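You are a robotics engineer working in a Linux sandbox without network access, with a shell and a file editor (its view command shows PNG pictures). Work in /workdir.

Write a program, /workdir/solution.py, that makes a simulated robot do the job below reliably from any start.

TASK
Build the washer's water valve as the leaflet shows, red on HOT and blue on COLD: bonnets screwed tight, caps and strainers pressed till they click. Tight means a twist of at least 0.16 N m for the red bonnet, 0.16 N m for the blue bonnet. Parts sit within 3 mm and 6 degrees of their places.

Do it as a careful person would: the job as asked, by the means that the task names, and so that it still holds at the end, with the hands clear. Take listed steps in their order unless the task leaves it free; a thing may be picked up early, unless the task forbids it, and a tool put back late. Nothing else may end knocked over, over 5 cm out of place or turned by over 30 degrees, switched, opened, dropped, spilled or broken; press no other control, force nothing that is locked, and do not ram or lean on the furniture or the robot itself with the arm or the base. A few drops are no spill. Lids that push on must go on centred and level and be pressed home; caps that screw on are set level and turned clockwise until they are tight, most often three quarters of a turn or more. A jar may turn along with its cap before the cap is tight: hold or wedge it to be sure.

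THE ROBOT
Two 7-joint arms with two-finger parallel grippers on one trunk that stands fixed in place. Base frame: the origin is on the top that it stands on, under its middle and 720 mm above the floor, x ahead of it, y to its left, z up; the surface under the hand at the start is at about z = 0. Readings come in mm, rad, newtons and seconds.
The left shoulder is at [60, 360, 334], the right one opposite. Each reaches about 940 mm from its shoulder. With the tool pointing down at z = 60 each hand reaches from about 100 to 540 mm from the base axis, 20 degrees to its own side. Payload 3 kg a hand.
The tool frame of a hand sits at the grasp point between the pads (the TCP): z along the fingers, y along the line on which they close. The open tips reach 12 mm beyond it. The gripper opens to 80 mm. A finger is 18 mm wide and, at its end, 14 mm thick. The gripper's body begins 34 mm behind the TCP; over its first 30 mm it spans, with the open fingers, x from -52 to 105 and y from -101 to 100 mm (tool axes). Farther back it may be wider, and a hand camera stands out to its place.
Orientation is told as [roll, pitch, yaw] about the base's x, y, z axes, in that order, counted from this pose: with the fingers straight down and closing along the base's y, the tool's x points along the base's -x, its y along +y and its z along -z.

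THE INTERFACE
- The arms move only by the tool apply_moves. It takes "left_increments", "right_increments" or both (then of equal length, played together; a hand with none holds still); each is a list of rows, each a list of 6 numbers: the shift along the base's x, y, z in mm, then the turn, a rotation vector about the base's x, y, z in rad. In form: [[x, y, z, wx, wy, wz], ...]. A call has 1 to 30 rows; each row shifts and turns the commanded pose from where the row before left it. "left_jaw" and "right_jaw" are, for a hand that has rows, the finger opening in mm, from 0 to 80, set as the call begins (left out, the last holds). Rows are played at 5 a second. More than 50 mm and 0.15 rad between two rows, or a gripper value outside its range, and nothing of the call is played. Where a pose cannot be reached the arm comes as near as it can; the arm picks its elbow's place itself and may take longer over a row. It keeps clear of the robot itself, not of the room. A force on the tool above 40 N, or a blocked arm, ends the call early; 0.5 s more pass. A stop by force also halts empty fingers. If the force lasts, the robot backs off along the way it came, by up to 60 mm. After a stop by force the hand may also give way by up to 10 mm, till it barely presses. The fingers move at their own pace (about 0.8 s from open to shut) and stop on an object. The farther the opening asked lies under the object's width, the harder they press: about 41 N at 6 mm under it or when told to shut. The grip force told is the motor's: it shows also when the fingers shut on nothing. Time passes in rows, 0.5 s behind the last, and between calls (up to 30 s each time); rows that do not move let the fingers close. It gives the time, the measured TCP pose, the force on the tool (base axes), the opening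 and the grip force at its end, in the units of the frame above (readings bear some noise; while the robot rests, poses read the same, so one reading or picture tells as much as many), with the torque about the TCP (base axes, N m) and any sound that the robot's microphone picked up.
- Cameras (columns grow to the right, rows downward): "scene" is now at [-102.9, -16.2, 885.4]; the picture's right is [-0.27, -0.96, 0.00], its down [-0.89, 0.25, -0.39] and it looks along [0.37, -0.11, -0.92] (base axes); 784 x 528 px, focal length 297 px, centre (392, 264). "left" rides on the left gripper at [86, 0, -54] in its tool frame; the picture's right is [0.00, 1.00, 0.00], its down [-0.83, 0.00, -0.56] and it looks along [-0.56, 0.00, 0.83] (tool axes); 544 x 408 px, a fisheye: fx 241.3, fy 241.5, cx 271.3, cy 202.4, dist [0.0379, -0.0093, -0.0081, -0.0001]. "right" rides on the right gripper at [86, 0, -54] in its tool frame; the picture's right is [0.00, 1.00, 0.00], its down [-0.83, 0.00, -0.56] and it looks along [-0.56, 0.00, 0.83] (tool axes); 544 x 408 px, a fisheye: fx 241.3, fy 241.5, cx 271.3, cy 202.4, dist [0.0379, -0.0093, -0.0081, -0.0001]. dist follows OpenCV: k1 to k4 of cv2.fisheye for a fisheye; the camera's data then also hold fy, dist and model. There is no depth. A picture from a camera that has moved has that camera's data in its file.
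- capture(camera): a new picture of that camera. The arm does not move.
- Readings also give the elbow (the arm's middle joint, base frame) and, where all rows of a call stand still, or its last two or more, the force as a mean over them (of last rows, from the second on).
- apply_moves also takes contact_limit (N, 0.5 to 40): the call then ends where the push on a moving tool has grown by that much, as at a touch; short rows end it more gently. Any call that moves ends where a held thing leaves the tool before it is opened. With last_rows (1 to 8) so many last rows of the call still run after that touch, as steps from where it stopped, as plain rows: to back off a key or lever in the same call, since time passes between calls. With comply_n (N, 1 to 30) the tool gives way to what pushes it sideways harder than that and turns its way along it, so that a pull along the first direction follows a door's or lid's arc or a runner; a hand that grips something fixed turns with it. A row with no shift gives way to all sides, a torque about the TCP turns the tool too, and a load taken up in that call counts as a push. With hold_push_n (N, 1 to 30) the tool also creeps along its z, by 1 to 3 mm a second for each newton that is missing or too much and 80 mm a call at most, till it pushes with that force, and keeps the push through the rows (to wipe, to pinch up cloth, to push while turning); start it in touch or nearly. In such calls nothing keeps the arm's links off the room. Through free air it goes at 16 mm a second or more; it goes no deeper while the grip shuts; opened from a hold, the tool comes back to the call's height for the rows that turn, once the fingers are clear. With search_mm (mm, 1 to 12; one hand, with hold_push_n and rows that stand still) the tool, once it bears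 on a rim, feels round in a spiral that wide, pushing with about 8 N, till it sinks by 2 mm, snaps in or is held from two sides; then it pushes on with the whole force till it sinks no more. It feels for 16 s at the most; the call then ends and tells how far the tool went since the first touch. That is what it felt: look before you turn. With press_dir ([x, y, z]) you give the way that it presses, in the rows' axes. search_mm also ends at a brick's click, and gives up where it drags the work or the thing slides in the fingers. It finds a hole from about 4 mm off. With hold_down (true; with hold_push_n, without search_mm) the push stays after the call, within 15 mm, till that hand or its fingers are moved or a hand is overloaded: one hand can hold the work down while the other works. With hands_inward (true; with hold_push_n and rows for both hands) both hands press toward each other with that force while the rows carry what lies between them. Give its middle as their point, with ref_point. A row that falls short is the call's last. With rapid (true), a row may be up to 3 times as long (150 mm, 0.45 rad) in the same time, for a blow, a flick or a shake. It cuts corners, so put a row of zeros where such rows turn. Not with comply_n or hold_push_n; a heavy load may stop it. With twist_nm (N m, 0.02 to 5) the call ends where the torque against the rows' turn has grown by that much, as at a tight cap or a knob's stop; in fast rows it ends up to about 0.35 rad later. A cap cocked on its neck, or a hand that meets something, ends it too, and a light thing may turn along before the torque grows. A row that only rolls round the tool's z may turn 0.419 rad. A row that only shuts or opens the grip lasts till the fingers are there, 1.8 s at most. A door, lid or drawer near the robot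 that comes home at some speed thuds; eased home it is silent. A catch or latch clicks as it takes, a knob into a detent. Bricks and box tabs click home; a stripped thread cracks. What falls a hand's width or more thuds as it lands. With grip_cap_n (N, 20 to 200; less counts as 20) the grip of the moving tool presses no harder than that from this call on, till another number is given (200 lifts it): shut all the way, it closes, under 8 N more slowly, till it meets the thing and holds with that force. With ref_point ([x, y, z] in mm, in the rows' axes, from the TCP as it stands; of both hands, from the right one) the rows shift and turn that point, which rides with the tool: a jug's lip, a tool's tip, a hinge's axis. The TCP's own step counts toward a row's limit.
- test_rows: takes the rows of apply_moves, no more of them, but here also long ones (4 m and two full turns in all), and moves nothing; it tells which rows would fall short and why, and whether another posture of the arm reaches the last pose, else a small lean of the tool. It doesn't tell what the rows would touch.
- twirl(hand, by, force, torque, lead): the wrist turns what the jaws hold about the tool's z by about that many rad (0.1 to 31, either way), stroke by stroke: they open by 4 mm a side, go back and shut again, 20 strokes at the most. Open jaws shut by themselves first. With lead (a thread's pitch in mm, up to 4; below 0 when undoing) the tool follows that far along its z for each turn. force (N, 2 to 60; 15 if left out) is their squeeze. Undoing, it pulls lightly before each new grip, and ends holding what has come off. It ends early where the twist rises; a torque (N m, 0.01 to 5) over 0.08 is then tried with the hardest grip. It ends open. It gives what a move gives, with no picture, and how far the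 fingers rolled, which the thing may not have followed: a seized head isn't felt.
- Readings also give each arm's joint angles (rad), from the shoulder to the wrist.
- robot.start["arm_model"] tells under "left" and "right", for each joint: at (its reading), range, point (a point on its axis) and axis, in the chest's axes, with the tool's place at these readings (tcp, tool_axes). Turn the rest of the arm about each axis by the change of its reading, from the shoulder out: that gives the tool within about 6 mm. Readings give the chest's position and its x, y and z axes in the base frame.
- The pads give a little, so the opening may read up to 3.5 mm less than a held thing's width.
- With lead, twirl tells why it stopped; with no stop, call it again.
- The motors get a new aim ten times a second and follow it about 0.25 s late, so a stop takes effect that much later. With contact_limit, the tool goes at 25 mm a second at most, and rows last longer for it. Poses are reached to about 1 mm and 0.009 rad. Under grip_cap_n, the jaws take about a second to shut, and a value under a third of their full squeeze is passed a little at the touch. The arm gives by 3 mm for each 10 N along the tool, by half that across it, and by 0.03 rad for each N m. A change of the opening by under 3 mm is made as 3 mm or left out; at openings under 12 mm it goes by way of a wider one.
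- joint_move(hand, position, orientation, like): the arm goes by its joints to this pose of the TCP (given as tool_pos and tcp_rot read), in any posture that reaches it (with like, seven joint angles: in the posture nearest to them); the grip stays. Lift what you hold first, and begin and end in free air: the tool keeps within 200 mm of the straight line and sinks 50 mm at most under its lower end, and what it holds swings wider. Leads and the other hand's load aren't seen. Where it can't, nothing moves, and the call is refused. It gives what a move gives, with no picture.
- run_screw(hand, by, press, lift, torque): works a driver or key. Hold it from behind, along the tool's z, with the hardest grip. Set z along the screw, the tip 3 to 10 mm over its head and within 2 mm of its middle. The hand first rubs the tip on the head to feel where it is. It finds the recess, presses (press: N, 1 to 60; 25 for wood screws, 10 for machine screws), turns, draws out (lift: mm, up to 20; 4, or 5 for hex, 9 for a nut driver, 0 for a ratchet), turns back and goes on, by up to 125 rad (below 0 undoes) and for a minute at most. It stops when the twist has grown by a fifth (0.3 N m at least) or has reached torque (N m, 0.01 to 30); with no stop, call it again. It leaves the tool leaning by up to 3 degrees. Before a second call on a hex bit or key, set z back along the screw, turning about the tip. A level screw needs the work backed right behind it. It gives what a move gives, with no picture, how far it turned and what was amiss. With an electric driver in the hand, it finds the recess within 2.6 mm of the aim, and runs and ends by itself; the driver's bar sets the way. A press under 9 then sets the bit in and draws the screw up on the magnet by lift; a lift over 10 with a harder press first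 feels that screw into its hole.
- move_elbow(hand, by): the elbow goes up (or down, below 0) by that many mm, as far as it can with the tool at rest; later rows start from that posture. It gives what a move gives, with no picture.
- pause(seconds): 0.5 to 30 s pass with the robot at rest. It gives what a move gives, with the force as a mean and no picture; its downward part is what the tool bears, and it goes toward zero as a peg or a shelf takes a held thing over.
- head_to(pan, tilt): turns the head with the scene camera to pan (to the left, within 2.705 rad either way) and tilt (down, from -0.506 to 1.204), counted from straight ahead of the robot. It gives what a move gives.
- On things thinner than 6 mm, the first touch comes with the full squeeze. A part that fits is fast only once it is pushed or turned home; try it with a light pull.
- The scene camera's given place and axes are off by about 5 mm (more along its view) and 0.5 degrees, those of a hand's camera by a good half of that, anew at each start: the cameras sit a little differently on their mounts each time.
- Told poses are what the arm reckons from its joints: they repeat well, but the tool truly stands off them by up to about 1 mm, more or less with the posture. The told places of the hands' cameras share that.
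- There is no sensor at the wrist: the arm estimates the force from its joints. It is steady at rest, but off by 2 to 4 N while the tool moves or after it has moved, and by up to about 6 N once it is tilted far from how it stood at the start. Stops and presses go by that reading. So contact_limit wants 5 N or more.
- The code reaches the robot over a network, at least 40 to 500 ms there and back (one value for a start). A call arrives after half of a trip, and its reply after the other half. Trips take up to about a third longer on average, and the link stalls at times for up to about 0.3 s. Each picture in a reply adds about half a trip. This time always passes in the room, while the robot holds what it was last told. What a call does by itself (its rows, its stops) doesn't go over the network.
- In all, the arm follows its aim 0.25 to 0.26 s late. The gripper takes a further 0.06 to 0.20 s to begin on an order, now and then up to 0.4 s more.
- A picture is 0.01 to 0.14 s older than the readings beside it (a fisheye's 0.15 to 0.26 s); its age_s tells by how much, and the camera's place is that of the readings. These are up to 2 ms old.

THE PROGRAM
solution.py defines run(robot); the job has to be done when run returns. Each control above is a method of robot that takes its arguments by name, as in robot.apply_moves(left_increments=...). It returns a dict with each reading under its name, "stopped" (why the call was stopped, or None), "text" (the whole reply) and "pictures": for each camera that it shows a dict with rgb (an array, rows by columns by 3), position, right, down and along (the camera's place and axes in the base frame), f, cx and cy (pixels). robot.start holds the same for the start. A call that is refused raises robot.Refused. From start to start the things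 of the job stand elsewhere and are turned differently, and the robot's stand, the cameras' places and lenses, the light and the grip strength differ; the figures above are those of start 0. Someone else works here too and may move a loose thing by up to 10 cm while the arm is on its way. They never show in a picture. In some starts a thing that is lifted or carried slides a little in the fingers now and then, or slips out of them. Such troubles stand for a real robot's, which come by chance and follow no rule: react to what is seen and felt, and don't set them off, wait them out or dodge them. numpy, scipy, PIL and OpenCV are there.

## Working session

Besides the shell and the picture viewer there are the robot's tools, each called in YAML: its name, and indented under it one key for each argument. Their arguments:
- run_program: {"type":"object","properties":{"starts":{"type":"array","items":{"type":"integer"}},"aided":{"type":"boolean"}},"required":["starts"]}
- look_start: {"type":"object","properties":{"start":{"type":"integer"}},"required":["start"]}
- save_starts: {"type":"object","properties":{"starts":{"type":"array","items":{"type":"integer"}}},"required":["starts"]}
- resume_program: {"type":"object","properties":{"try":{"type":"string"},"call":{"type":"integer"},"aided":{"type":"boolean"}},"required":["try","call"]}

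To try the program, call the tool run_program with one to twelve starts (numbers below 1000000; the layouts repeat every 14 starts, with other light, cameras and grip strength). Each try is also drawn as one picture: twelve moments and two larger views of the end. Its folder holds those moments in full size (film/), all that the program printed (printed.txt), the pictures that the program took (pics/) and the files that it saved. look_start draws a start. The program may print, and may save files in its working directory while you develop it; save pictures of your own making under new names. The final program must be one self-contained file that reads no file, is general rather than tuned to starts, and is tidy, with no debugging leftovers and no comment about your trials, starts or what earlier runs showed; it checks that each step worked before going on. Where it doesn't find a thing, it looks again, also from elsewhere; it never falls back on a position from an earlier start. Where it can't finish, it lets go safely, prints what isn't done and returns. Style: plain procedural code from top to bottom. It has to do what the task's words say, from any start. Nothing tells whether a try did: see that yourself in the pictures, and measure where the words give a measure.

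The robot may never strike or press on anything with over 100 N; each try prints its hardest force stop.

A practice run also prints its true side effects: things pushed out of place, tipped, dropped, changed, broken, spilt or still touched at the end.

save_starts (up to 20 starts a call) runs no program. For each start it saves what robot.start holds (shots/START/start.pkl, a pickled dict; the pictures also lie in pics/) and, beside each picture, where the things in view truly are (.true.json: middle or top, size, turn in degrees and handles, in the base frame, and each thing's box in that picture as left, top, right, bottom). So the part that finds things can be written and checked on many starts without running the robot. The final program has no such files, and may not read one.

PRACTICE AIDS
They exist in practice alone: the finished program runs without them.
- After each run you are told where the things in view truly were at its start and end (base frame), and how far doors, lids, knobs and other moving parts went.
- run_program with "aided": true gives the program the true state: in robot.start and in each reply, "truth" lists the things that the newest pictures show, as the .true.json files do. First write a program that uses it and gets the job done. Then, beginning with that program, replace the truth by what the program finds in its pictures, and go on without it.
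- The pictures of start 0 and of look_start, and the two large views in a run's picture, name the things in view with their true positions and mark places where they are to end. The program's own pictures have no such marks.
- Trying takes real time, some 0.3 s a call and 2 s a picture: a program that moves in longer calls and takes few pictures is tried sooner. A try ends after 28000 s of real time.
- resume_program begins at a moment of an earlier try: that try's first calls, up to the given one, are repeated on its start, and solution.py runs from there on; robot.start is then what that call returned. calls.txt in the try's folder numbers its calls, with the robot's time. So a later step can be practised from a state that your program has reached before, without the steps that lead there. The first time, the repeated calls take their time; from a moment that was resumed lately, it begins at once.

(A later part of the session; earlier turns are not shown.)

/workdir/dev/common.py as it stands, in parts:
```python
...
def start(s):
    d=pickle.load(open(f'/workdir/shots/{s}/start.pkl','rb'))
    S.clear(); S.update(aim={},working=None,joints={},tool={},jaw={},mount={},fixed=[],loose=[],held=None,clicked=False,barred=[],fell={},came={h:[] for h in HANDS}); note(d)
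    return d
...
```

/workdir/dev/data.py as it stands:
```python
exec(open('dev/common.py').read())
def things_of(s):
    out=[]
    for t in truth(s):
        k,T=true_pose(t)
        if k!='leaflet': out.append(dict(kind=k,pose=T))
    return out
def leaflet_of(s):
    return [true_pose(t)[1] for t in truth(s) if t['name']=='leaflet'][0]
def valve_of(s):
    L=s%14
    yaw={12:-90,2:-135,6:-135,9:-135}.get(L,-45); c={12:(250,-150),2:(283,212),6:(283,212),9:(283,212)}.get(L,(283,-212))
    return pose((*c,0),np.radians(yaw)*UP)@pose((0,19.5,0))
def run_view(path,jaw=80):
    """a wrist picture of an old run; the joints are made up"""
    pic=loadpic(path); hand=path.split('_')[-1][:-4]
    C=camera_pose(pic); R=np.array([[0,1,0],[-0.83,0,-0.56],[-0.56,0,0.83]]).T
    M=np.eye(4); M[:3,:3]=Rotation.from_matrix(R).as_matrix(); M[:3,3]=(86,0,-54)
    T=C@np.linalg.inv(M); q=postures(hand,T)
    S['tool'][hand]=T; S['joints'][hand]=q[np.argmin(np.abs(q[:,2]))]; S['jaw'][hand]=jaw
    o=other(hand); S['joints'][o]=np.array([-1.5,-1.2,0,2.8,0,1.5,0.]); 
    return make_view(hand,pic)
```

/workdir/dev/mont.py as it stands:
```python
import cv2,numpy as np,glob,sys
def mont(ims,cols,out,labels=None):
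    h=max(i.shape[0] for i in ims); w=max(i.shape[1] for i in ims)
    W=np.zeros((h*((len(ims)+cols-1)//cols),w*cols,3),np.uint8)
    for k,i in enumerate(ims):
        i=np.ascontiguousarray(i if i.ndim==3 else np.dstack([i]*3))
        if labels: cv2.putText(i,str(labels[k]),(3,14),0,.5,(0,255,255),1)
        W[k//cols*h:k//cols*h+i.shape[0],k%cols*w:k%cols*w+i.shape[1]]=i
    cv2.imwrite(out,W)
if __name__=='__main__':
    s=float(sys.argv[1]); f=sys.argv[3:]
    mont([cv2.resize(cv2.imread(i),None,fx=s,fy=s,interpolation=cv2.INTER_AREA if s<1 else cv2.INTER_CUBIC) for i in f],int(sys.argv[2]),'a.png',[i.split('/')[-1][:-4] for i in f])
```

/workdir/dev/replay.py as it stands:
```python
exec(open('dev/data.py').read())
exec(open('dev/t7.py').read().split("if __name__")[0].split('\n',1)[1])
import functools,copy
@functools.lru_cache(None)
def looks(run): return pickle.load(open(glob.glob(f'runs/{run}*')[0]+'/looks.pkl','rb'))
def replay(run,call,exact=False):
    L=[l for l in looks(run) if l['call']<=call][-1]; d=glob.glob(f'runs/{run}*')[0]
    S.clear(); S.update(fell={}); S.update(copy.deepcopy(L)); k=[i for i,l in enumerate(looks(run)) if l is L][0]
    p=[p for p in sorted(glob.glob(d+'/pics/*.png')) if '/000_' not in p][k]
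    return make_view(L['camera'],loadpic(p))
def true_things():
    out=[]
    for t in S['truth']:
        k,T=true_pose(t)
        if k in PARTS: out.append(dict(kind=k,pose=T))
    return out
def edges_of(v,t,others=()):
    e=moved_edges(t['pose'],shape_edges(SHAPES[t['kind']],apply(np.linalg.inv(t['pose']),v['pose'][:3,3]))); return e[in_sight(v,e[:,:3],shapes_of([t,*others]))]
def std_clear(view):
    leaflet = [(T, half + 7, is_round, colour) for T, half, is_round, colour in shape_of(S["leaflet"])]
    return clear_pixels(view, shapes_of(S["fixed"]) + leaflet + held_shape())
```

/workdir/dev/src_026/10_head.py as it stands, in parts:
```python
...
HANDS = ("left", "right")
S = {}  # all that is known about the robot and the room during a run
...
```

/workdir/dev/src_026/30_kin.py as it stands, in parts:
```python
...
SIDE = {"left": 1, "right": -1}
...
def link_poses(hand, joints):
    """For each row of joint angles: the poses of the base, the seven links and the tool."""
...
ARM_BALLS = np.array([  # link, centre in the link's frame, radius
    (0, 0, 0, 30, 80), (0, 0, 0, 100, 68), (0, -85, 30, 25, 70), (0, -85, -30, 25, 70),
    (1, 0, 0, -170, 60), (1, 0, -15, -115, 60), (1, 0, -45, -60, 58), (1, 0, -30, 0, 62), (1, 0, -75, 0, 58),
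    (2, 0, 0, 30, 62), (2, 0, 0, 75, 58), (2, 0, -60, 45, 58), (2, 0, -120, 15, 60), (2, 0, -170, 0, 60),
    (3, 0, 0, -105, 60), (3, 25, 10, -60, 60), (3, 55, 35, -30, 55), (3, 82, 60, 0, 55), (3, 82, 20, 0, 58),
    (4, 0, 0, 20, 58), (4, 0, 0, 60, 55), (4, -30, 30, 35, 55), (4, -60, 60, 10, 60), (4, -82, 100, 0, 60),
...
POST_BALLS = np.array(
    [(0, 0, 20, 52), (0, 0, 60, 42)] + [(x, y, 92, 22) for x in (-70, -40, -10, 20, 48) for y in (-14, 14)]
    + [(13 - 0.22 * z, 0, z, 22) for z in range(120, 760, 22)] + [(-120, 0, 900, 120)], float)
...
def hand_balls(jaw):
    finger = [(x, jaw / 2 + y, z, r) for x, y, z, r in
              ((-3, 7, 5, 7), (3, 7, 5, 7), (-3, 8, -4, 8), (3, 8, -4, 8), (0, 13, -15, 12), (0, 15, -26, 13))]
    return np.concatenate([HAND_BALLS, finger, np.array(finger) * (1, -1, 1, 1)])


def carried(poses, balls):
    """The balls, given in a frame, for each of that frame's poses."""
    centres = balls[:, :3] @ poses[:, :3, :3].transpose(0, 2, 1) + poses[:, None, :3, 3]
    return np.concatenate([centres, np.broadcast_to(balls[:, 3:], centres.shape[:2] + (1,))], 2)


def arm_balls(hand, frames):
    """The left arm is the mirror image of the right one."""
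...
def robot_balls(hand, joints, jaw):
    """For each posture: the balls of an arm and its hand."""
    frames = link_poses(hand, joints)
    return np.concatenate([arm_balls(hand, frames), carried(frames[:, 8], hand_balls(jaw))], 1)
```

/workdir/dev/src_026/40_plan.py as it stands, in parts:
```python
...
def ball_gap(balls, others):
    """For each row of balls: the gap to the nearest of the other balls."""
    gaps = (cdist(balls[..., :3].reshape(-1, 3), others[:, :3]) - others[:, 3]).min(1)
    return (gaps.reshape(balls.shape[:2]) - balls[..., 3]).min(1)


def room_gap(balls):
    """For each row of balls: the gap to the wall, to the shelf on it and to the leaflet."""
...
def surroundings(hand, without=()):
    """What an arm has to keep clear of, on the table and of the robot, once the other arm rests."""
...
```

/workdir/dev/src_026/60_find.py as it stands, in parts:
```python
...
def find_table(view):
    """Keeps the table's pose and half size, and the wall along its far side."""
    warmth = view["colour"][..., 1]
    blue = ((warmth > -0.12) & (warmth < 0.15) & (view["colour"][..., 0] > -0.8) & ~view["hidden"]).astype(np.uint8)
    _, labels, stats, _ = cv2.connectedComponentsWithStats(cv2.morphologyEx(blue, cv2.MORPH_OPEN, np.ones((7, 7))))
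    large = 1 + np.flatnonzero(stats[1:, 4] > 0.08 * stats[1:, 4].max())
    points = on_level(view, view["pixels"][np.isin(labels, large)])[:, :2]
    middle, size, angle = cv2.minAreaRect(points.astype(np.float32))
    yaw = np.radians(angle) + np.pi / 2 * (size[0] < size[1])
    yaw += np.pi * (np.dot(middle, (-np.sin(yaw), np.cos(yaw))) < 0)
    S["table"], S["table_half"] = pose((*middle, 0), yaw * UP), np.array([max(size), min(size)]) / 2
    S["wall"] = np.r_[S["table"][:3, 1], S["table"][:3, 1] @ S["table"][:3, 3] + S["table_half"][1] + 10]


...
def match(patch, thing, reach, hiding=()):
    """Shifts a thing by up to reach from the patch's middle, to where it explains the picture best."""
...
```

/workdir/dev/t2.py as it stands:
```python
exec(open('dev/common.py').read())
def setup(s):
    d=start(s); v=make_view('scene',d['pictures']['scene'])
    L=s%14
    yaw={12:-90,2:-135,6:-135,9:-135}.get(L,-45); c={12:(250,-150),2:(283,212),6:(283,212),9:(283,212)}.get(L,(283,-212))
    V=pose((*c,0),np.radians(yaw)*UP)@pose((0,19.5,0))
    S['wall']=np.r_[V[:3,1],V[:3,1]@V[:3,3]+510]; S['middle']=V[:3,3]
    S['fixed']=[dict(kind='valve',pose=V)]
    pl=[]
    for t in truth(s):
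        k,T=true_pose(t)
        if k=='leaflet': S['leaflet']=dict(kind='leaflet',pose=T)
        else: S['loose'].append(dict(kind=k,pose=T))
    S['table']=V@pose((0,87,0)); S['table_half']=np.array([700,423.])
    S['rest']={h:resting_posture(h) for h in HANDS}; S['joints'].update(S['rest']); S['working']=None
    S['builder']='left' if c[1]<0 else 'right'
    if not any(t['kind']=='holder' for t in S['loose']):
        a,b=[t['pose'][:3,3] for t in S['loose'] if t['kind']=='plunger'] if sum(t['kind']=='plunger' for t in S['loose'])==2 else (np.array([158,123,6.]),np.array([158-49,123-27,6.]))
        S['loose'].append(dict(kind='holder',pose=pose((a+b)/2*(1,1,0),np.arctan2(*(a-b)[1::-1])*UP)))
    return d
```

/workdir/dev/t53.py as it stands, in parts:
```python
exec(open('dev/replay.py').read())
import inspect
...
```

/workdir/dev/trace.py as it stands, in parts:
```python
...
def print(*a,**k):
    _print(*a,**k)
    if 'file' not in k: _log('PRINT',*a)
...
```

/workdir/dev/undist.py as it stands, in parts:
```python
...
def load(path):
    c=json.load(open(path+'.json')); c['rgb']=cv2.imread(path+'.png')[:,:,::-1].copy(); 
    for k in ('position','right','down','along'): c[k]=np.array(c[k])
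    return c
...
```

View /workdir/runs/026_start980/film.png

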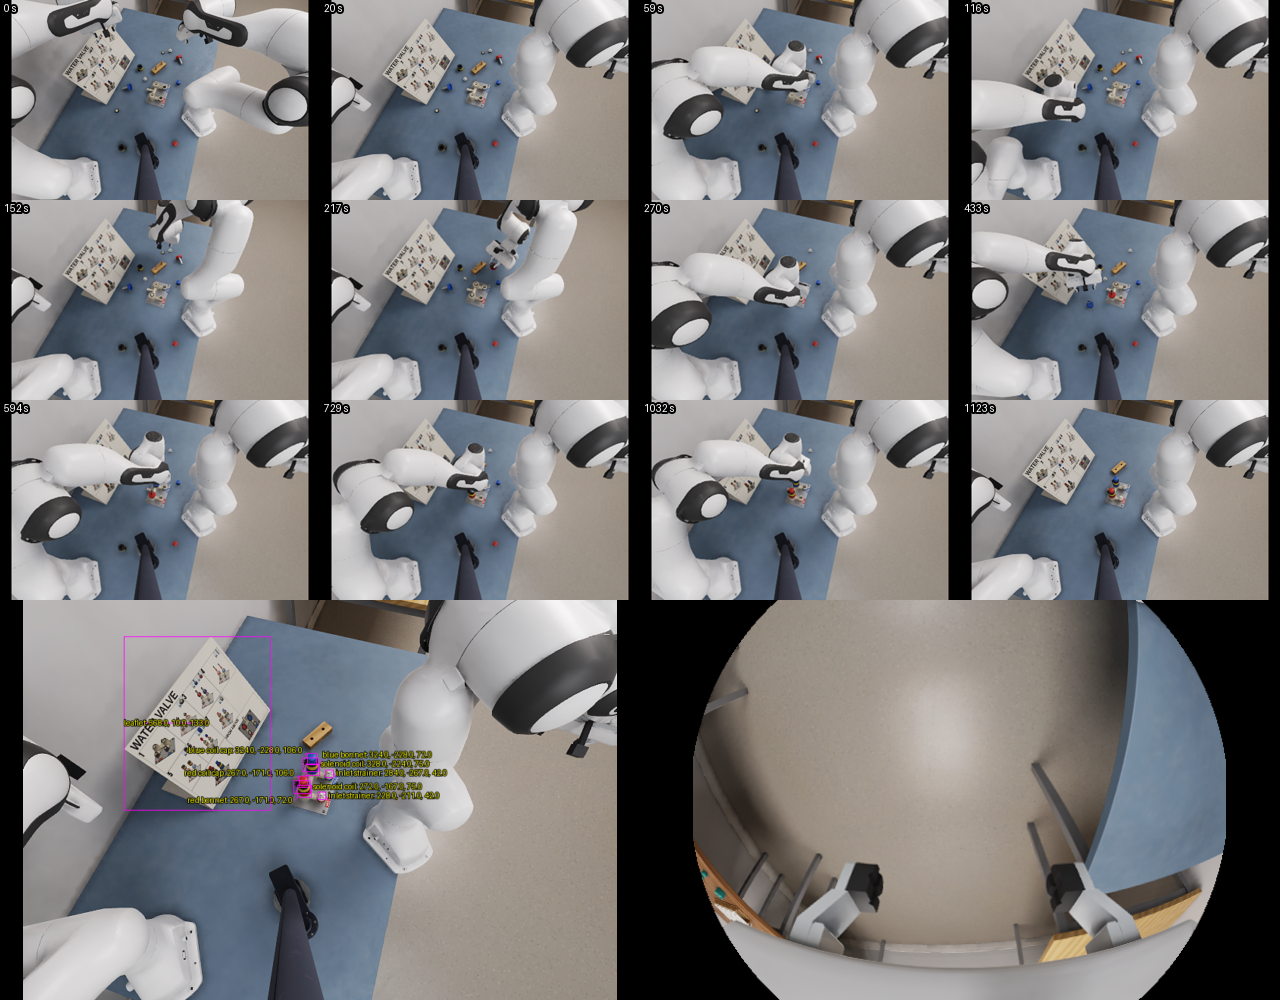

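```bash
cd /workdir; cat dev/common.py | head -20; cat > dev/t50.py <<'E'
exec(open('dev/replay.py').read())
np.set_printoptions(precision=0,suppress=True,linewidth=200)
v=replay('026_start980',303)
print('wall',S['wall'].round(2).tolist(),'table',S['table'][:3,3],S['table_half'])
for q in ([1.84,-0.82,0.69,1.91,-0.57,1.78,-0.73],[1.73,-0.87,0.67,1.96,-0.5,1.7,-0.79]):
    q=np.array(q); F=link_poses('left',q); b=arm_balls('left',F)[0]
    print('tool',F[0,8,:3,3])
    for row,bb in zip(ARM_BALLS[9:],b[9:]):
        w=S['wall'][3]-bb[:3]@S['wall'][:3]
        print(int(row[0]),bb,'wall',round(w-bb[3]),'room',room_gap(bb[None,None]),'post',ball_gap(bb[None,None],POST_BALLS))
E
python dev/t50.py; grep -n "joint_move\|apply" runs/026_start980/calls.txt | sed -n 1,3p; grep "stops so far" runs/017_start423/log.txt runs/018_start564/log.txt | cut -c1-330
```

```text
import sys,glob,json,pickle,time,os
sys.path.insert(0,'/workdir/dev')
from mont import mont
from scipy.optimize import least_squares
exec(''.join(open(f).read() for f in sorted(glob.glob('/workdir/src/*.py'))))
np.set_printoptions(precision=2,suppress=True,linewidth=170)
def start(s):
    d=pickle.load(open(f'/workdir/shots/{s}/start.pkl','rb'))
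    S.clear(); S.update(aim={},working=None,joints={},tool={},jaw={},mount={},fixed=[],loose=[],held=None,clicked=False,barred=[],fell={},came={h:[] for h in HANDS}); note(d)
    return d
def truth(s):
    seen={}
    for c in ['scene','left','right']:
        for t in json.load(open(f'/workdir/shots/{s}/pics/000_{c}.true.json'))['things']: seen[(t['name'],tuple(t['centre']))]=t
    return list(seen.values())
NAMES={'black diaphragm':'diaphragm','steel plunger':'plunger','solenoid coil':'coil','red coil cap':'red cap','blue coil cap':'blue cap','inlet strainer':'strainer','plunger holder':'holder'}
def true_pose(t):
    k=NAMES.get(t['name'],t['name'])
    T=pose(t['centre'],np.radians(t['yaw'])*UP)@pose(turn=(0,np.radians(t['tilt']),0))@pose((0,-6.5 if k=='coil' else 0,-t['size'][2]/2))
    return k,T
wall [0.69, 0.72, 0.0, 590.26] table [ 379. -159.    0.] [678. 421.]
tool [-190.  187.  696.]
2 [ 31. 368. 334.  62.] wall 242 room [242.] post [295.]
2 [-12. 380. 334.  58.] wall 268 room [268.] post [303.]
2 [ 28. 414. 375.  58.] wall 215 room [215.] post [345.]
2 [ 69. 449. 416.  60.] wall 160 room [160.] post [389.]
2 [ 93. 480. 450.  60.] wall 121 room [121.] post [429.]
3 [101. 509. 478.  60.] wall 94 room [94.] post [461.]
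3 [ 85. 538. 518.  60.] wall 84 room [80.] post [486.]
3 [ 52. 565. 544.  55.] wall 93 room [65.] post [509.]
3 [ 22. 592. 568.  55.] wall 94 room [44.] post [519.]
3 [ 47. 567. 587.  58.] wall 91 room [25.] post [492.]
4 [ 72. 542. 605.  58.] wall 92 room [9.] post [468.]
4 [ 97. 517. 624.  55.] wall 96 room [-4.] post [450.]
4 [ 56. 533. 646.  55.] wall 113 room [-15.] post [441.]
4 [ 15. 549. 669.  60.] wall 125 room [-31.] post [430.]
4 [-24. 545. 695.  60.] wall 155 room [-39.] post [410.]
5 [-70. 512. 713.  60.] wall 210 room [-29.] post [368.]
5 [-115.  497.  700.   58.] wall 255 room [5.] post [358.]
5 [-167.  480.  684.   40.] wall 321 room [59.] post [369.]
5 [-210.  459.  686.   38.] wall 368 room [98.] post [356.]
5 [-243.  438.  694.   42.] wall 403 room [133.] post [337.]
5 [-283.  406.  714.   52.] wall 443 room [173.] post [303.]
5 [-266.  398.  744.   52.] wall 437 room [167.] post [280.]
6 [-239.  386.  790.   53.] wall 426 room [156.] post [245.]
6 [-270.  354.  799.   52.] wall 471 room [201.] post [225.]
6 [-324.  351.  819.   48.] wall 515 room [245.] post [246.]
6 [-298.  319.  795.   52.] wall 516 room [246.] post [208.]
7 [-264.  278.  764.   50.] wall 524 room [254.] post [171.]
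7 [-263.  234.  803.   30.] wall 575 room [305.] post [141.]
7 [-254.  308.  714.   30.] wall 515 room [245.] post [234.]
7 [-262.  209.  822.   15.] wall 607 room [337.] post [129.]
7 [-247.  322.  687.   15.] wall 515 room [245.] post [271.]
tool [-174.  161.  685.]
2 [ 30. 365. 334.  62.] wall 245 room [245.] post [291.]
2 [-14. 372. 334.  58.] wall 275 room [275.] post [295.]
2 [ 23. 412. 373.  58.] wall 220 room [220.] post [342.]
2 [ 60. 453. 411.  60.] wall 163 room [163.] post [390.]
2 [ 81. 488. 444.  60.] wall 123 room [123.] post [432.]
3 [ 86. 519. 470.  60.] wall 97 room [97.] post [465.]
3 [ 67. 548. 509.  60.] wall 90 room [90.] post [490.]
3 [ 32. 572. 535.  55.] wall 102 room [77.] post [510.]
3 [ -1. 597. 558.  55.] wall 107 room [59.] post [523.]
3 [ 27. 576. 577.  58.] wall 99 room [37.] post [498.]
4 [ 55. 555. 597.  58.] wall 95 room [18.] post [478.]
4 [ 84. 534. 616.  55.] wall 93 room [2.] post [464.]
4 [ 41. 544. 638.  55.] wall 116 room [-6.] post [450.]
4 [ -2. 554. 660.  60.] wall 134 room [-19.] post [435.]
4 [-40. 545. 686.  60.] wall 167 room [-26.] post [411.]
5 [-81. 506. 704.  60.] wall 222 room [-16.] post [364.]
5 [-125.  486.  692.   58.] wall 270 room [18.] post [350.]
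5 [-175.  463.  678.   40.] wall 339 room [74.] post [356.]
5 [-214.  436.  680.   38.] wall 387 room [117.] post [340.]
5 [-244.  411.  688.   42.] wall 423 room [153.] post [317.]
5 [-279.  374.  709.   52.] wall 464 room [194.] post [277.]
5 [-260.  367.  738.   52.] wall 455 room [185.] post [253.]
6 [-230.  356.  782.   53.] wall 441 room [171.] post [218.]
6 [-258.  323.  793.   52.] wall 485 room [215.] post [195.]
6 [-311.  317.  816.   48.] wall 531 room [261.] post [212.]
6 [-284.  286.  790.   52.] wall 530 room [260.] post [176.]
7 [-250.  247.  757.   50.] wall 536 room [266.] post [143.]
7 [-247.  202.  795.   30.] wall 587 room [317.] post [111.]
7 [-241.  279.  709.   30.] wall 527 room [257.] post [209.]
7 [-244.  177.  813.   15.] wall 618 room [348.] post [98.]
7 [-235.  294.  682.   15.] wall 527 room [257.] post [248.]
1:1 6.3 s apply_moves
2:2 7.4 s apply_moves
3:3 9.7 s joint_move
runs/017_start423/log.txt:[134  326s]      apply_moves {'right_jaw': 0.0} [ 421.4 -312.2   29.9] F [-3.5, -0.7, 6.1] w 8.8 nd): the force on the tool passed its limit at 40 N (the readings are from after the stop) {"right joints allow a turn about the tool's z of": [0.524, -6.283], 'stops so far': '1, the hardest at 40 N'}
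runs/018_start564/log.txt:[274  675s]      apply_moves {'left_jaw': 0.0} [ 421.9 -208.7   13. ] F [-0.3, 1.1, 3.8] w 8.5 nd): the force on the tool passed its limit at 40 N (the readings are from after the stop) {"left joints allow a turn about the tool's z of": [2.443, -4.189], 'stops so far': '1, the hardest at 40 N'}
```

```bash
cd /workdir; cat > dev/t50.py <<'E'
exec(open('dev/replay.py').read())
np.set_printoptions(precision=2,suppress=True,linewidth=200)
for call in (303,327):
    v=replay('026_start980',call)
    ar=surroundings('left')
    print(call)
    P=S['came']['left']
    for a,b in zip(P,P[1:]+[P[-1]]):
        line=np.linspace(a,b,12); F=link_poses('left',line); ab=arm_balls('left',F)[:,9:]
        hb=carried(F[:,8],hand_balls(80))
        print(a,F[0,8,:3,3].round(),'room',room_gap(ab).round(),'post',ball_gap(np.concatenate([ab,hb],1),POST_BALLS).min().round())
print(S['rest'])
E
python dev/t50.py; sed -n 294,303p runs/026_start980/calls.txt; python - <<'E'
import pickle
d=pickle.load(open('/workdir/shots/0/start.pkl','rb')); print(d['text'][:1500]); print(d.keys())
E
```

```text
303
[ 1.11  0.49  0.05  1.84 -0.03  0.81 -0.93] [ 324. -229.  162.] room [119. 102.  86.  71.  59.  48.  39.  32.  28.  26.  26.  29.] post 148.0
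[ 0.37 -0.21  0.79  2.09  0.71  1.12 -0.73] [ 180. -179.  418.] room [29. 30. 32. 33. 36. 38. 41. 45. 48. 52. 57. 62.] post 56.0
[ 0.55 -0.73  0.57  2.21  0.7   1.07 -0.85] [ 142. -108.  564.] room [ 62.  54.  44.  30.  19.   7.  -5. -17. -27. -37. -45. -51.] post 28.0
[ 1.84 -1.05 -0.04  2.33 -0.57  0.98 -0.05] [ 55.  27. 701.] room [-51. -45. -37. -27. -15.  -2.  13.  27.  34.  43.  52.  61.] post -30.0
[ 1.16 -0.94  0.92  2.26  0.07  1.02 -0.65] [-208.  -17.  519.] room [ 61.  69.  78.  87.  96. 105. 115. 124. 134. 143. 152. 162.] post 4.0
[ 0.5  -0.93  1.43  2.17  0.45  1.06 -0.85] [-161. -120.  327.] room [162. 172. 183. 193. 204. 214. 224. 233. 243. 248. 247. 245.] post 19.0
[-0.18 -0.99  1.94  2.07  0.89  1.12 -1.11] [ -52. -155.  100.] room [245. 245. 245. 245. 245. 245. 245. 245. 245. 245. 245. 245.] post 44.0
327
[ 2.12 -0.17  0.53  2.99 -1.24  0.85 -1.25] [-114.  140.  122.] room [41. 41. 41. 41. 41. 41. 41. 41. 41. 41. 41. 41.] post 63.0
[ 1.67 -0.24  0.8   2.51 -0.31  1.1  -0.7 ] [-206.   66.  243.] room [41. 41. 41. 41. 41. 41. 42. 42. 43. 43. 44. 45.] post 66.0
[ 1.26 -0.29  1.04  2.02  0.61  1.35 -0.13] [-367.   58.  413.] room [45. 42. 39. 36. 34. 32. 30. 28. 27. 27. 26. 26.] post 85.0
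[ 1.39 -0.74  0.91  2.    0.5   1.13 -0.86] [-391.   92.  560.] room [26. 25. 25. 23. 21. 20. 18. 16. 13. 11.  9.  7.] post 147.0
[ 1.66 -1.04  0.81  1.97  0.12  0.89 -1.41] [-403.  253.  723.] room [ 7.  8. 10. 11. 13. 14. 15. 16. 17. 19. 20. 21.] post 14.0
[ 1.5  -1.19  0.37  2.45  0.1   0.93 -1.81] [-87.  65. 646.] room [21. 33. 46. 59. 72. 85. 71. 68. 60. 46. 38. 41.] post 14.0
[ 0.67 -1.56  0.2   2.89  0.22  0.76 -1.65] [225. 148. 561.] room [ 41.  56.  75.  97. 105.  82.  62.  46.  35.  28.  25.  28.] post 38.0
[ 0.84 -0.29  0.65  2.95  0.36  0.23 -1.51] [139.   2. 162.] room [28. 26. 26. 27. 29. 32. 36. 40. 45. 51. 58. 65.] post 33.0
[ 1.25  0.16  0.09  2.61 -0.75  0.34 -1.36] [149. -71.  99.] room [65. 65. 65. 65. 65. 65. 65. 65. 65. 65. 65. 65.] post 44.0
{'left': array([ 0.26, -0.9 ,  0.  ,  2.8 ,  0.  ,  1.24, -0.8 ]), 'right': array([-1.69, -0.3 ,  0.  ,  2.6 ,  0.  ,  0.84, -0.8 ])}
294 736.5 s pause
295 736.8 s capture
296 751.3 s joint_move
297 753.2 s joint_move
298 757.5 s joint_move
299 760.7 s joint_move
300 762.6 s joint_move
301 764.6 s joint_move
302 765.8 s pause
303 765.9 s capture
clock: 0.0
left_tool_pos: [550.5, -102.0, 304.6]
left_tcp_rot: [0.0, 0.0, 0.0]
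left_ft_force: [0.0, 0.0, 0.0]
left_torque: [0.0, 0.0, 0.0]
left_grip_width: 80.0
left_finger_force: 0.1
left_joint angles: [0.695, 0.408, 0.072, 1.578, -0.031, 1.155, 0.775]
left_elbow: [210.9, 227.0, 591.0]
right_tool_pos: [395.6, -408.8, 344.0]
right_tcp_rot: [0.0, -0.002, 0.0]
right_ft_force: [0.0, 0.0, 0.0]
right_torque: [0.0, 0.0, 0.0]
right_grip_width: 80.0
right_finger_force: 0.0
right_joint angles: [-0.131, -0.675, -0.012, 2.667, -0.009, 1.15, -0.138]
right_elbow: [-72.1, -344.0, 632.0]
chest position: [-0.2, 0.2, 334.0]
chest axes: [[1.0, -0.0002, 0.0], [0.0002, 1.0, 0.0], [0.0, 0.0, 1.0]]
head pan, tilt: [-0.278, 1.173]
dict_keys(['stopped', 'text', 'clock', 'left_tool_pos', 'left_tcp_rot', 'left_ft_force', 'left_torque', 'left_grip_width', 'left_finger_force', 'left_joint angles', 'left_elbow', 'right_tool_pos', 'right_tcp_rot', 'right_ft_force', 'right_torque', 'right_grip_width', 'right_finger_force', 'right_joint angles', 'right_elbow', 'chest position', 'chest axes', 'head pan, tilt', 'pictures', 'arm_model'])
```

```bash
cd /workdir; cat > dev/t51.py <<'E'
exec(open('dev/replay.py').read())
import re
np.set_printoptions(precision=2,suppress=True,linewidth=200)
rows=[];acc=[]
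def gaps(hand,q):
    b=robot_balls(hand,q,80)[0][9:]
    D=cdist(b[:,:3],POST_BALLS[:,:3])-b[:,3:]-POST_BALLS[:,3]
    i,j=np.unravel_index(D.argmin(),D.shape)
    return D[i,j],i+9,POST_BALLS[j,2],D[:,-1].min()
for d in sorted(glob.glob('runs/01[6-9]*')+glob.glob('runs/02*')):
    if not os.path.exists(d+'/looks.pkl'): continue
    L=pickle.load(open(d+'/looks.pkl','rb'))
    seen=set()
    for l in L:
        for h in HANDS:
            for q in l['came'][h]:
                k=tuple(np.round(q,2))
                if k not in seen:
                    seen.add(k); acc.append((d[5:],h,q,*gaps(h,q),link_poses(h,q)[0,8,:3,3]))
    for line in open(d+'/log.txt'):
        m=re.match(r'\[\s*(\d+).*REFUSED joint_move (.*) (\[.*\])',line)
        if m:
            q=np.array(eval(m[3])); c=int(m[1])
            nxt=[l for l in L if l['call']>c]
            if not nxt: continue
            h=nxt[0]['working']
            rows.append((d[5:],c,h,q,*gaps(h,q),link_poses(h,q)[0,8,:3,3],m[2][:40]))
print(len(rows),len(acc))
s=set()
for r in sorted(rows,key=lambda r:r[4]):
    if r[4]<70 and (r[0],tuple(r[3])) not in s:
        s.add((r[0],tuple(r[3]))); print(r[0],r[1],r[2],r[3],'gap %.0f ball %d post z %.0f head %.0f'%r[4:8],r[8].round(),r[9])
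print('accepted, nearest to the head')
for r in sorted(acc,key=lambda r:r[6])[:25]: print(r[0],r[1],r[2],'gap %.0f ball %d post z %.0f head %.0f'%r[3:7],r[7].round())
print('tool z percentiles',np.percentile([r[7][2] for r in acc],[50,90,99,99.9,100]))
pickle.dump((rows,acc),open('dev/refused.pkl','wb'))
E
python dev/t51.py
```

```text
1450 10914
026_start980 311 left [ 1.78 -0.75  0.46  2.11 -0.52  1.58 -0.76] gap -17 ball 54 post z 714 head 23 [-106.   63.  625.] it found no way there; nothing moved
026_start980 311 left [ 1.72 -0.68  0.24  2.3  -0.47  1.38 -0.79] gap -14 ball 35 post z 626 head 18 [-10. -11. 528.] it found no way there; nothing moved
018_start569 136 right [ 0.36 -0.74  1.81  2.95  1.62 -0.32 -1.18] gap 16 ball 29 post z 274 head 281 [149. -17. 233.] it found no way there; nothing moved
017_start430 243 right [-0.54  1.1   1.63  2.82 -1.36  1.15 -1.85] gap 23 ball 105 post z 92 head 412 [127. -36. 131.] it found no way there; nothing moved
017_start430 243 right [-0.54  1.16  1.62  2.82 -1.38  1.2  -1.49] gap 32 ball 105 post z 92 head 413 [126. -38. 131.] it found no way there; nothing moved
018_start573 436 left [ 1.25  0.5   0.18  2.32  0.04 -0.27 -0.17] gap 37 ball 29 post z 230 head 217 [ 146. -247.  115.] it found no way there; nothing moved
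018_start569 114 left [ 0.31  0.68  1.19  2.41  0.03  0.45 -2.02] gap 40 ball 55 post z 92 head 315 [   2. -150.  138.] it found no way there; nothing moved
025_start849 80 left [ 0.07  0.59  1.2   2.54  0.26  0.36 -1.83] gap 42 ball 109 post z 92 head 328 [ 106. -112.  120.] it found no way there; nothing moved
017_start430 213 right [-0.56  0.93  1.65  2.83 -1.27  0.99 -1.19] gap 44 ball 105 post z 92 head 414 [127. -37. 130.] it found no way there; nothing moved
018_start572 611 left [0.77 0.5  0.62 2.18 0.51 1.   0.71] gap 45 ball 100 post z 92 head 247 [  49. -131.  114.] it found no way there; nothing moved
017_start430 220 right [-0.55  1.07  1.63  2.82 -1.34  1.11 -1.16] gap 46 ball 105 post z 92 head 413 [128. -36. 132.] it found no way there; nothing moved
017_start430 221 right [-0.55  1.07  1.64  2.82 -1.33  1.12 -1.16] gap 46 ball 105 post z 92 head 411 [128. -36. 133.] it found no way there; nothing moved
017_start430 218 right [-0.55  1.07  1.63  2.82 -1.34  1.11 -1.15] gap 46 ball 105 post z 92 head 413 [128. -36. 132.] it found no way there; nothing moved
017_start430 217 right [-0.55  1.07  1.63  2.82 -1.34  1.11 -1.12] gap 47 ball 105 post z 92 head 413 [128. -36. 132.] it found no way there; nothing moved
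018_start569 384 right [ 1.05 -1.54  0.6   2.28  0.63  1.09 -1.16] gap 48 ball 40 post z 900 head 48 [-196. -117.  684.] it found no way there; nothing moved
017_start430 216 right [-0.55  1.07  1.63  2.82 -1.34  1.11 -1.08] gap 49 ball 105 post z 92 head 413 [128. -36. 132.] it found no way there; nothing moved
017_start430 215 right [-0.54  1.06  1.62  2.82 -1.35  1.1  -1.  ] gap 49 ball 105 post z 92 head 415 [127. -35. 129.] it found no way there; nothing moved
023_start840 281 left [ 1.53  0.16 -0.2   2.57  0.08  0.42 -1.43] gap 50 ball 29 post z 296 head 199 [172. -74. 108.] it found no way there; nothing moved
017_start430 213 right [-0.52  0.96  1.56  2.82 -1.36  0.98 -0.5 ] gap 51 ball 92 post z 92 head 431 [130. -36. 113.] it found no way there; nothing moved
018_start573 186 left [0.35 0.46 0.69 2.36 0.69 1.17 0.55] gap 54 ball 100 post z 92 head 295 [129. -45. 123.] it found no way there; nothing moved
018_start561 415 left [-0.7   1.55  1.67  2.9  -1.47  1.58  1.15] gap 55 ball 105 post z 92 head 405 [143.  72. 151.] it found no way there; nothing moved
016_start289 85 left [ 0.06  0.74  1.26  2.47  0.28  0.5  -1.65] gap 55 ball 40 post z 186 head 366 [  59. -127.  143.] it found no way there; nothing moved
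026_start980 259 left [ 2.2   0.23 -0.93  2.51 -1.16  0.02  0.26] gap 56 ball 55 post z 92 head 190 [ 161. -140.  157.] it found no way there; nothing moved
017_start430 214 right [-0.54  1.02  1.6   2.82 -1.35  1.05 -0.84] gap 57 ball 105 post z 92 head 421 [130. -35. 123.] it found no way there; nothing moved
017_start420 112 left [ 0.87 -1.44  0.49  2.66  0.66  0.79  0.29] gap 57 ball 55 post z 626 head 96 [ 46.  35. 607.] it found no way there; nothing moved
018_start561 1152 left [-0.7   1.1   1.7   2.88 -1.12  1.2  -0.96] gap 58 ball 99 post z 92 head 421 [122.  84. 141.] it found no way there; nothing moved
018_start561 1151 left [-0.64  1.38  1.62  2.83 -1.23  1.45 -0.8 ] gap 59 ball 99 post z 92 head 429 [122.  82. 137.] it found no way there; nothing moved
026_start986 437 right [ 0.27  0.78  0.86  2.3  -1.65 -0.04 -2.69] gap 60 ball 40 post z 92 head 373 [120. 170. 110.] it found no way there; nothing moved
018_start561 441 left [-0.72  1.4   1.69  2.91 -1.41  1.43  0.61] gap 60 ball 105 post z 92 head 405 [140.  73. 150.] it found no way there; nothing moved
018_start561 1153 left [-0.75  1.03  1.76  2.9  -1.08  1.14 -1.04] gap 63 ball 99 post z 92 head 414 [126.  85. 147.] it found no way there; nothing moved
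018_start561 1152 left [-0.71  1.23  1.69  2.89 -1.23  1.31 -0.95] gap 64 ball 99 post z 92 head 417 [128.  85. 142.] it found no way there; nothing moved
018_start561 1154 left [-0.78  1.03  1.79  2.92 -1.09  1.13 -1.07] gap 64 ball 99 post z 92 head 409 [125.  87. 150.] it found no way there; nothing moved
026_start984 165 left [ 1.18  0.17  0.01  2.63 -0.    0.34  1.39] gap 65 ball 95 post z 92 head 210 [219. -39.  90.] it found no way there; nothing moved
018_start561 1153 left [-0.74  1.19  1.73  2.9  -1.2   1.26 -1.01] gap 67 ball 99 post z 92 head 410 [129.  82. 150.] it found no way there; nothing moved
016_start293 177 left [-0.25  0.68  1.4   2.57  1.9   0.09 -1.22] gap 68 ball 95 post z 92 head 384 [181. -62. 125.] it found no way there; nothing moved
018_start563 1118 left [ 0.83  0.61  0.58  2.26 -0.   -0.16 -0.59] gap 68 ball 29 post z 230 head 261 [ 139. -258.  108.] it found no way there; nothing moved
018_start561 1155 left [-0.81  1.02  1.82  2.93 -1.09  1.12 -1.1 ] gap 69 ball 99 post z 92 head 405 [129.  87. 154.] it found no way there; nothing moved
026_start980 296 left [ 0.68 -1.26  0.38  2.33  0.73  1.04 -1.  ] gap 69 ball 91 post z 900 head 69 [ 57.  27. 701.] it found no way there; nothing moved
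accepted, nearest to the head
018_start563 right [ 0.76 -1.31  0.52  1.88  1.11  1.61  1.64] gap 25 ball 85 post z 900 head 25 [-278.  -98.  722.]
026_start980 left [ 1.5  -1.19  0.37  2.45  0.1   0.93 -1.81] gap 14 ball 99 post z 670 head 29 [-87.  65. 646.]
018_start561 left [ 0.77 -0.71  0.56  2.25 -0.32  0.82 -0.59] gap 29 ball 33 post z 900 head 29 [ 165. -100.  597.]
018_start563 right [ 1.09 -0.95  0.75  2.12  1.03  1.85 -2.11] gap 31 ball 33 post z 900 head 31 [-297. -127.  520.]
017_start420 left [ 1.29 -1.41  0.42  2.49  0.76  0.84  0.63] gap 45 ball 40 post z 900 head 45 [-119.   96.  687.]
018_start562 right [ 0.92 -0.43  0.55  1.94 -0.38  1.66 -1.06] gap 19 ball 29 post z 670 head 48 [152.  45. 556.]
026_start980 left [ 0.55 -0.73  0.57  2.21  0.7   1.07 -0.85] gap 56 ball 28 post z 900 head 56 [ 142. -108.  564.]
018_start563 right [ 0.43 -1.1   0.32  2.27  0.59  1.55  0.85] gap 65 ball 29 post z 900 head 65 [147. -65. 606.]
022_start727 left [ 0.58 -0.27  0.8   1.92  0.33  1.76 -0.23] gap 61 ball 27 post z 670 head 65 [ 55. -79. 455.]
026_start980 left [ 1.84 -1.05 -0.04  2.33 -0.57  0.98 -0.05] gap 66 ball 35 post z 900 head 66 [ 55.  27. 701.]
018_start563 left [ 0.86 -0.44  0.57  2.04 -0.1   1.47 -2.48] gap 24 ball 29 post z 648 head 74 [121. -77. 501.]
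016_start288 left [ 0.78 -0.66  0.59  2.31  0.77  1.18 -0.36] gap 34 ball 29 post z 648 head 75 [  29. -101.  473.]
022_start727 left [ 0.58 -0.3   0.74  1.96  0.3   1.74 -0.27] gap 75 ball 27 post z 670 head 79 [ 87. -68. 450.]
016_start286 right [ 1.5  -0.98  0.52  2.33 -0.7   2.27  0.74] gap 69 ball 33 post z 692 head 79 [  64. -227.  596.]
017_start430 left [ 0.28 -0.29  1.68  1.76  0.75  1.    0.93] gap 18 ball 31 post z 648 head 79 [-312. -184.  478.]
026_start980 left [ 0.72 -0.38  0.62  1.99 -0.    1.44 -0.67] gap 55 ball 28 post z 648 head 80 [148. -99. 497.]
016_start286 right [ 1.39 -0.9   0.61  2.31 -0.52  2.09  0.64] gap 34 ball 33 post z 692 head 81 [  32. -166.  553.]
018_start563 right [ 0.92 -1.18  0.35  2.41  1.22  2.48 -2.05] gap 71 ball 38 post z 648 head 88 [-175. -226.  564.]
023_start844 left [ 0.68 -0.5   0.68  2.18  0.41  1.23 -0.9 ] gap 29 ball 28 post z 648 head 88 [  80. -115.  454.]
018_start563 right [ 1.14 -0.81  0.26  1.19  0.38  1.56 -0.42] gap 88 ball 105 post z 900 head 88 [-103. -198.  983.]
018_start569 left [ 1.04 -1.24  0.73  2.38  0.68  1.93  1.38] gap 47 ball 39 post z 560 head 89 [-159.  150.  437.]
017_start426 right [ 0.47 -0.44  0.79  1.97 -0.03  1.19 -1.29] gap 57 ball 28 post z 648 head 89 [189. 141. 531.]
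017_start420 left [ 1.42 -1.35  0.55  2.59  0.46  0.66  0.86] gap 41 ball 105 post z 670 head 90 [-142.   72.  632.]
018_start569 right [ 1.85 -0.65  0.69  1.96 -0.59  1.27  0.44] gap 91 ball 40 post z 900 head 91 [-302.  -99.  675.]
018_start569 right [ 1.47 -1.15  0.22  2.56 -0.35  0.96 -0.13] gap 60 ball 54 post z 560 head 92 [ 50. -39. 603.]
tool z percentiles [126.4  294.28 464.98 633.14 982.61]
```

```bash
cd /workdir; cat dev/t39.py; cat > dev/t52.py <<'E'
exec(open('dev/replay.py').read())
np.set_printoptions(precision=2,suppress=True,linewidth=200)
for d in sorted(glob.glob('runs/019*')+glob.glob('runs/02[2346]*'),key=lambda d:int(d.split('start')[1])%14):
    L=pickle.load(open(d+'/looks.pkl','rb')); seen=set()
    for l in L:
        for h in HANDS:
            P=l['came'][h]
            if not P: continue
            k=tuple(np.round(P[-1],2))
            if k in seen: continue
            seen.add(k)
            p=link_poses(h,np.array(P))[:,8,:3,3]
            if (p[1:-1,2].max(initial=0)>430 or (p[-1,0]<60 and SIDE[h]*p[-1,1]<0) ) and 'home' in l and l['home']:
                print(int(d.split('start')[1])%14,d[5:],l['call'],h,'B' if h==l['builder'] else 'h',l['home']['kind'],'from',p[0].round(),'to',p[-1].round(),'top',p[:,2].max().round(),len(P),'q3',P[-1][2].round(2))
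E
python dev/t52.py
```

```text
exec(open('dev/t2.py').read())
STEPS=[(f"{c} {p}" if p in ("bonnet","cap") else p,c) for p in ("diaphragm","bonnet","plunger","coil","cap","strainer") for c in SEAT_X]
def plan_all(fall,rng):
    t0=time.time(); out=[]; S['fell']={}
    for kind,colour in STEPS:
        y,z=SITES[family(kind)][:2]
        S['home']=dict(kind=kind,pose=S['fixed'][0]['pose']@pose((SEAT_X[colour],y,z))); S['can fit']={}
        c=[t for t in S['loose'] if t['kind']==kind]
        if not c: continue
        t=c[0]; o=kind[:6]+':'
        if family(kind) in fall or not fall:
          if fall:
            p=middle_of(t)*(1,1,0); a=rng.uniform(0,6.3); att=attitudes(kind)[1]
            if kind=='plunger':
                H=[x for x in S['loose'] if x['kind']=='holder'][0]
                for _ in range(200):
                    a=rng.uniform(0,6.3); on=rng.random()<0.3
                    q=apply(H['pose'],(rng.uniform(-30,30),rng.uniform(-10,10),0)) if on else p+np.r_[rng.normal(0,35,2),0]
                    T=shifted(rest_pose(kind,q,a,att),22*on*UP)
                    if shape_gap(np.c_[apply(T,[(0,0,z) for z in range(4,52,4)]),np.full(12,4)][None],shapes_of([x for x in S['loose']+S['fixed'] if x is not t]))>0: break
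                o+='(on)'*on; t['pose']=T
            else:
                if 'cap' in kind and colour=='blue': att=pose(turn=(0,np.pi,0))
                t['pose']=rest_pose(kind,p+10*np.array([np.cos(a),np.sin(a),0]),a,att)
          for n in range(5):
            t1=time.time()
            st=next_step(t)
            if not st: o+=f"!!!!!!!{middle_of(t)[:2].round()} tilt {tilt_of(t['pose']):.1f}"; break
            hand,tool,q,att=st
            o+=f"{'B' if hand==S['builder'] else 'h'}{np.degrees(np.arcsin(tool[2,0])):.0f}"
            if att is None: break
            tool2,q2,P=best_put(hand,t,np.linalg.inv(tool)@t['pose'],att,q)
            o+=f">{np.degrees(np.arcsin(tool2[2,0])):.0f}/t{np.degrees(tilt_of(att)):.0f}"+f"[{time.time()-t1:.0f}s]"*(time.time()-t1>8)+" "; t['pose']=P['pose']
          out.append(o)
        S['loose']=[x for x in S['loose'] if x is not t]; S['fixed'].append(S['home'])
    return '; '.join(out)+f' {time.time()-t0:.0f}s'
if __name__=='__main__':
  for s in map(int,sys.argv[2:]):
    setup(s); print(s,plan_all([f for f in sys.argv[1].split(',') if f!='-'],np.random.default_rng(s)),flush=True)Traceback (most recent call last):
  File "/workdir/dev/t52.py", line 4, in <module>
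    L=pickle.load(open(d+'/looks.pkl','rb')); seen=set()
                  ~~~~^^^^^^^^^^^^^^^^^^^^^
FileNotFoundError: [Errno 2] No such file or directory: 'runs/019_start700/looks.pkl'
```

```bash
cd /workdir; sed -i "s|    L=pickle.load|    if not os.path.exists(d+'/looks.pkl'): continue\n    L=pickle.load|" dev/t52.py; sed -i "s|glob.glob('runs/019\*')|glob.glob('runs/01[6789]*')|" dev/t52.py; python dev/t52.py | awk '{k=$1" "$2" "$4" "$6$7; if(!(k in s)){s[k]=1; print}}'; cat dev/t2.py
```

```text
0 023_start840 327 left B red cap from [ 322. -229.  162.] to [ -52. -158.   97.] top 416.0 10 q3 1.82
0 026_start980 112 left B red bonnet from [332. 287. 342.] to [ 357. -381.  118.] top 497.0 5 q3 0.73
0 026_start980 303 left B red cap from [ 324. -229.  162.] to [ -52. -155.  100.] top 701.0 7 q3 1.94
1 018_start561 317 left B plunger from [332. 286. 342.] to [ 367. -318.  114.] top 505.0 4 q3 0.58
2 018_start562 101 left h diaphragm from [  9. 771. 259.] to [  57. -131.   96.] top 259.0 4 q3 1.16
2 018_start562 626 right B strainer from [ 332. -287.  342.] to [344. 160. 104.] top 467.0 5 q3 -0.28
3 018_start563 160 left B red bonnet from [ 323. -227.   96.] to [332. 285. 342.] top 442.0 6 q3 -0.0
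3 018_start563 206 left B blue bonnet from [ 265. -171.  125.] to [  40. -171.   91.] top 125.0 3 q3 1.23
3 018_start563 492 right h plunger from [  -2. -769.  259.] to [ 689. -322.  151.] top 479.0 3 q3 1.83
3 018_start563 518 left B plunger from [332. 285. 342.] to [ 531. -164.  151.] top 524.0 5 q3 0.04
3 018_start563 949 left B coil from [332. 285. 342.] to [ 366. -373.  108.] top 437.0 5 q3 0.66
3 016_start283 129 left B blue bonnet from [ 266. -172.  125.] to [  41. -176.   90.] top 125.0 2 q3 1.13
3 023_start843 191 left B blue bonnet from [ 267. -171.  125.] to [  38. -173.   90.] top 125.0 4 q3 1.24
3 026_start983 111 left B red bonnet from [322. 256. 342.] to [ 324. -367.  118.] top 570.0 6 q3 1.04
3 026_start983 161 left B blue bonnet from [ 267. -172.  126.] to [  40. -173.   91.] top 126.0 3 q3 1.24
4 018_start564 130 left B diaphragm from [ 266. -170.   96.] to [332. 286. 342.] top 435.0 3 q3 -0.01
4 018_start564 181 left B red bonnet from [332. 286. 342.] to [ 350. -355.  119.] top 434.0 4 q3 0.97
4 024_start844 91 left B diaphragm from [ 267. -171.   98.] to [322. 258. 342.] top 477.0 5 q3 -0.0
4 024_start844 143 left B red bonnet from [322. 258. 342.] to [ 340. -381.  117.] top 443.0 5 q3 1.13
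4 024_start844 381 left B blue cap from [322. 257. 342.] to [ 435. -191.   98.] top 545.0 6 q3 0.02
4 026_start984 138 left B red bonnet from [323. 257. 341.] to [ 353. -362.  117.] top 444.0 5 q3 0.82
5 018_start565 320 left B plunger from [ 324. -228.  171.] to [332. 285. 342.] top 491.0 5 q3 0.0
5 023_start845 332 right h strainer from [ 516. -327.  106.] to [ 228. -212.  105.] top 497.0 8 q3 1.33
6 016_start286 356 right B blue cap from [324. 228. 149.] to [-95. 177.  98.] top 596.0 8 q3 1.96
6 023_start846 143 right B blue bonnet from [324. 227. 126.] to [ 331. -282.  342.] top 481.0 4 q3 -0.01
6 023_start846 342 right B blue cap from [323. 229. 149.] to [-95. 178.  98.] top 695.0 9 q3 1.96
6 026_start986 339 right B red cap from [266. 172. 163.] to [388. 417.  99.] top 474.0 3 q3 0.31
6 026_start986 380 right B blue cap from [323. 227. 146.] to [-95. 175.  98.] top 424.0 6 q3 1.96
7 023_start847 93 left B red bonnet from [ 324. -228.   98.] to [331. 283. 342.] top 477.0 3 q3 -0.0
8 018_start568 125 left B red bonnet from [322. 255. 342.] to [ 372. -335.  118.] top 434.0 4 q3 0.37
8 016_start288 391 left B plunger from [ 445. -200.  151.] to [332. 290. 342.] top 485.0 3 q3 -0.01
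9 018_start569 109 left h diaphragm from [323. 228.  96.] to [  24. -105.   97.] top 106.0 5 q3 1.31
9 018_start569 390 right B plunger from [142.  77. 151.] to [-140.   90.  150.] top 675.0 7 q3 1.6
9 018_start569 429 left h plunger from [ 17. 772. 259.] to [-136. -193.  151.] top 472.0 7 q3 1.66
9 016_start289 80 left h diaphragm from [324. 228.  97.] to [  24. -114.   96.] top 142.0 5 q3 1.38
9 023_start849 65 left h diaphragm from [324. 227.  99.] to [  25. -109.   97.] top 127.0 4 q3 1.31
9 023_start849 406 right B strainer from [267. 170. 149.] to [ 321. -253.  342.] top 587.0 5 q3 -0.01
10 018_start570 265 left B plunger from [ 268. -172.  171.] to [331. 284. 342.] top 574.0 4 q3 -0.02
10 018_start570 605 left B strainer from [ 226. -211.  103.] to [  10. -174.  105.] top 139.0 4 q3 1.39
10 016_start290 372 left B strainer from [ 229. -211.   96.] to [  15. -172.  104.] top 185.0 5 q3 1.32
10 026_start990 256 left B coil from [ 268. -171.  161.] to [331. 284. 342.] top 452.0 4 q3 -0.01
10 026_start990 399 left B strainer from [ 227. -211.   99.] to [  11. -175.  106.] top 184.0 3 q3 1.4
10 022_start724 392 left B strainer from [ 227. -211.   97.] to [  10. -175.  106.] top 159.0 5 q3 1.4
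11 016_start291 161 left B blue bonnet from [ 269. -174.  126.] to [321. 254. 342.] top 494.0 3 q3 0.0
11 016_start291 161 right h blue bonnet from [  -5. -770.  259.] to [ 38. 147.  92.] top 259.0 5 q3 1.13
11 016_start291 468 left B coil from [ 268. -171.  162.] to [321. 255. 342.] top 466.0 4 q3 -0.01
11 026_start991 134 right h blue bonnet from [  12. -772.  259.] to [ 41. 143.  91.] top 259.0 5 q3 1.15
11 022_start739 132 right h blue bonnet from [   9. -771.  258.] to [ 36. 142.  91.] top 258.0 5 q3 1.22
11 022_start739 326 left B blue cap from [ 267. -170.  149.] to [332. 285. 342.] top 456.0 4 q3 0.01
11 022_start739 371 left B strainer from [ 323. -229.  148.] to [332. 285. 341.] top 538.0 3 q3 -0.01
11 022_start725 129 right h blue bonnet from [   2. -770.  259.] to [ 35. 140.  90.] top 259.0 4 q3 1.23
12 018_start572 616 left B strainer from [ 61. -91.  96.] to [  57. -126.  108.] top 112.0 6 q3 0.62
12 026_start992 77 right h diaphragm from [ 451. -470.   98.] to [ 269. -189.   98.] top 477.0 5 q3 0.89
13 018_start573 264 left B plunger from [ 268. -171.  172.] to [332. 285. 342.] top 448.0 3 q3 -0.0
13 018_start573 401 left B coil from [ 268. -170.  161.] to [ 199. -307.  115.] top 434.0 7 q3 0.96
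13 022_start727 409 left B strainer from [322. 257. 342.] to [ 96.  24. 108.] top 450.0 6 q3 0.17
exec(open('dev/common.py').read())
def setup(s):
    d=start(s); v=make_view('scene',d['pictures']['scene'])
    L=s%14
    yaw={12:-90,2:-135,6:-135,9:-135}.get(L,-45); c={12:(250,-150),2:(283,212),6:(283,212),9:(283,212)}.get(L,(283,-212))
    V=pose((*c,0),np.radians(yaw)*UP)@pose((0,19.5,0))
    S['wall']=np.r_[V[:3,1],V[:3,1]@V[:3,3]+510]; S['middle']=V[:3,3]
    S['fixed']=[dict(kind='valve',pose=V)]
    pl=[]
    for t in truth(s):
        k,T=true_pose(t)
        if k=='leaflet': S['leaflet']=dict(kind='leaflet',pose=T)
        else: S['loose'].append(dict(kind=k,pose=T))
    S['table']=V@pose((0,87,0)); S['table_half']=np.array([700,423.])
    S['rest']={h:resting_posture(h) for h in HANDS}; S['joints'].update(S['rest']); S['working']=None
    S['builder']='left' if c[1]<0 else 'right'
    if not any(t['kind']=='holder' for t in S['loose']):
        a,b=[t['pose'][:3,3] for t in S['loose'] if t['kind']=='plunger'] if sum(t['kind']=='plunger' for t in S['loose'])==2 else (np.array([158,123,6.]),np.array([158-49,123-27,6.]))
        S['loose'].append(dict(kind='holder',pose=pose((a+b)/2*(1,1,0),np.arctan2(*(a-b)[1::-1])*UP)))
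    return d
```

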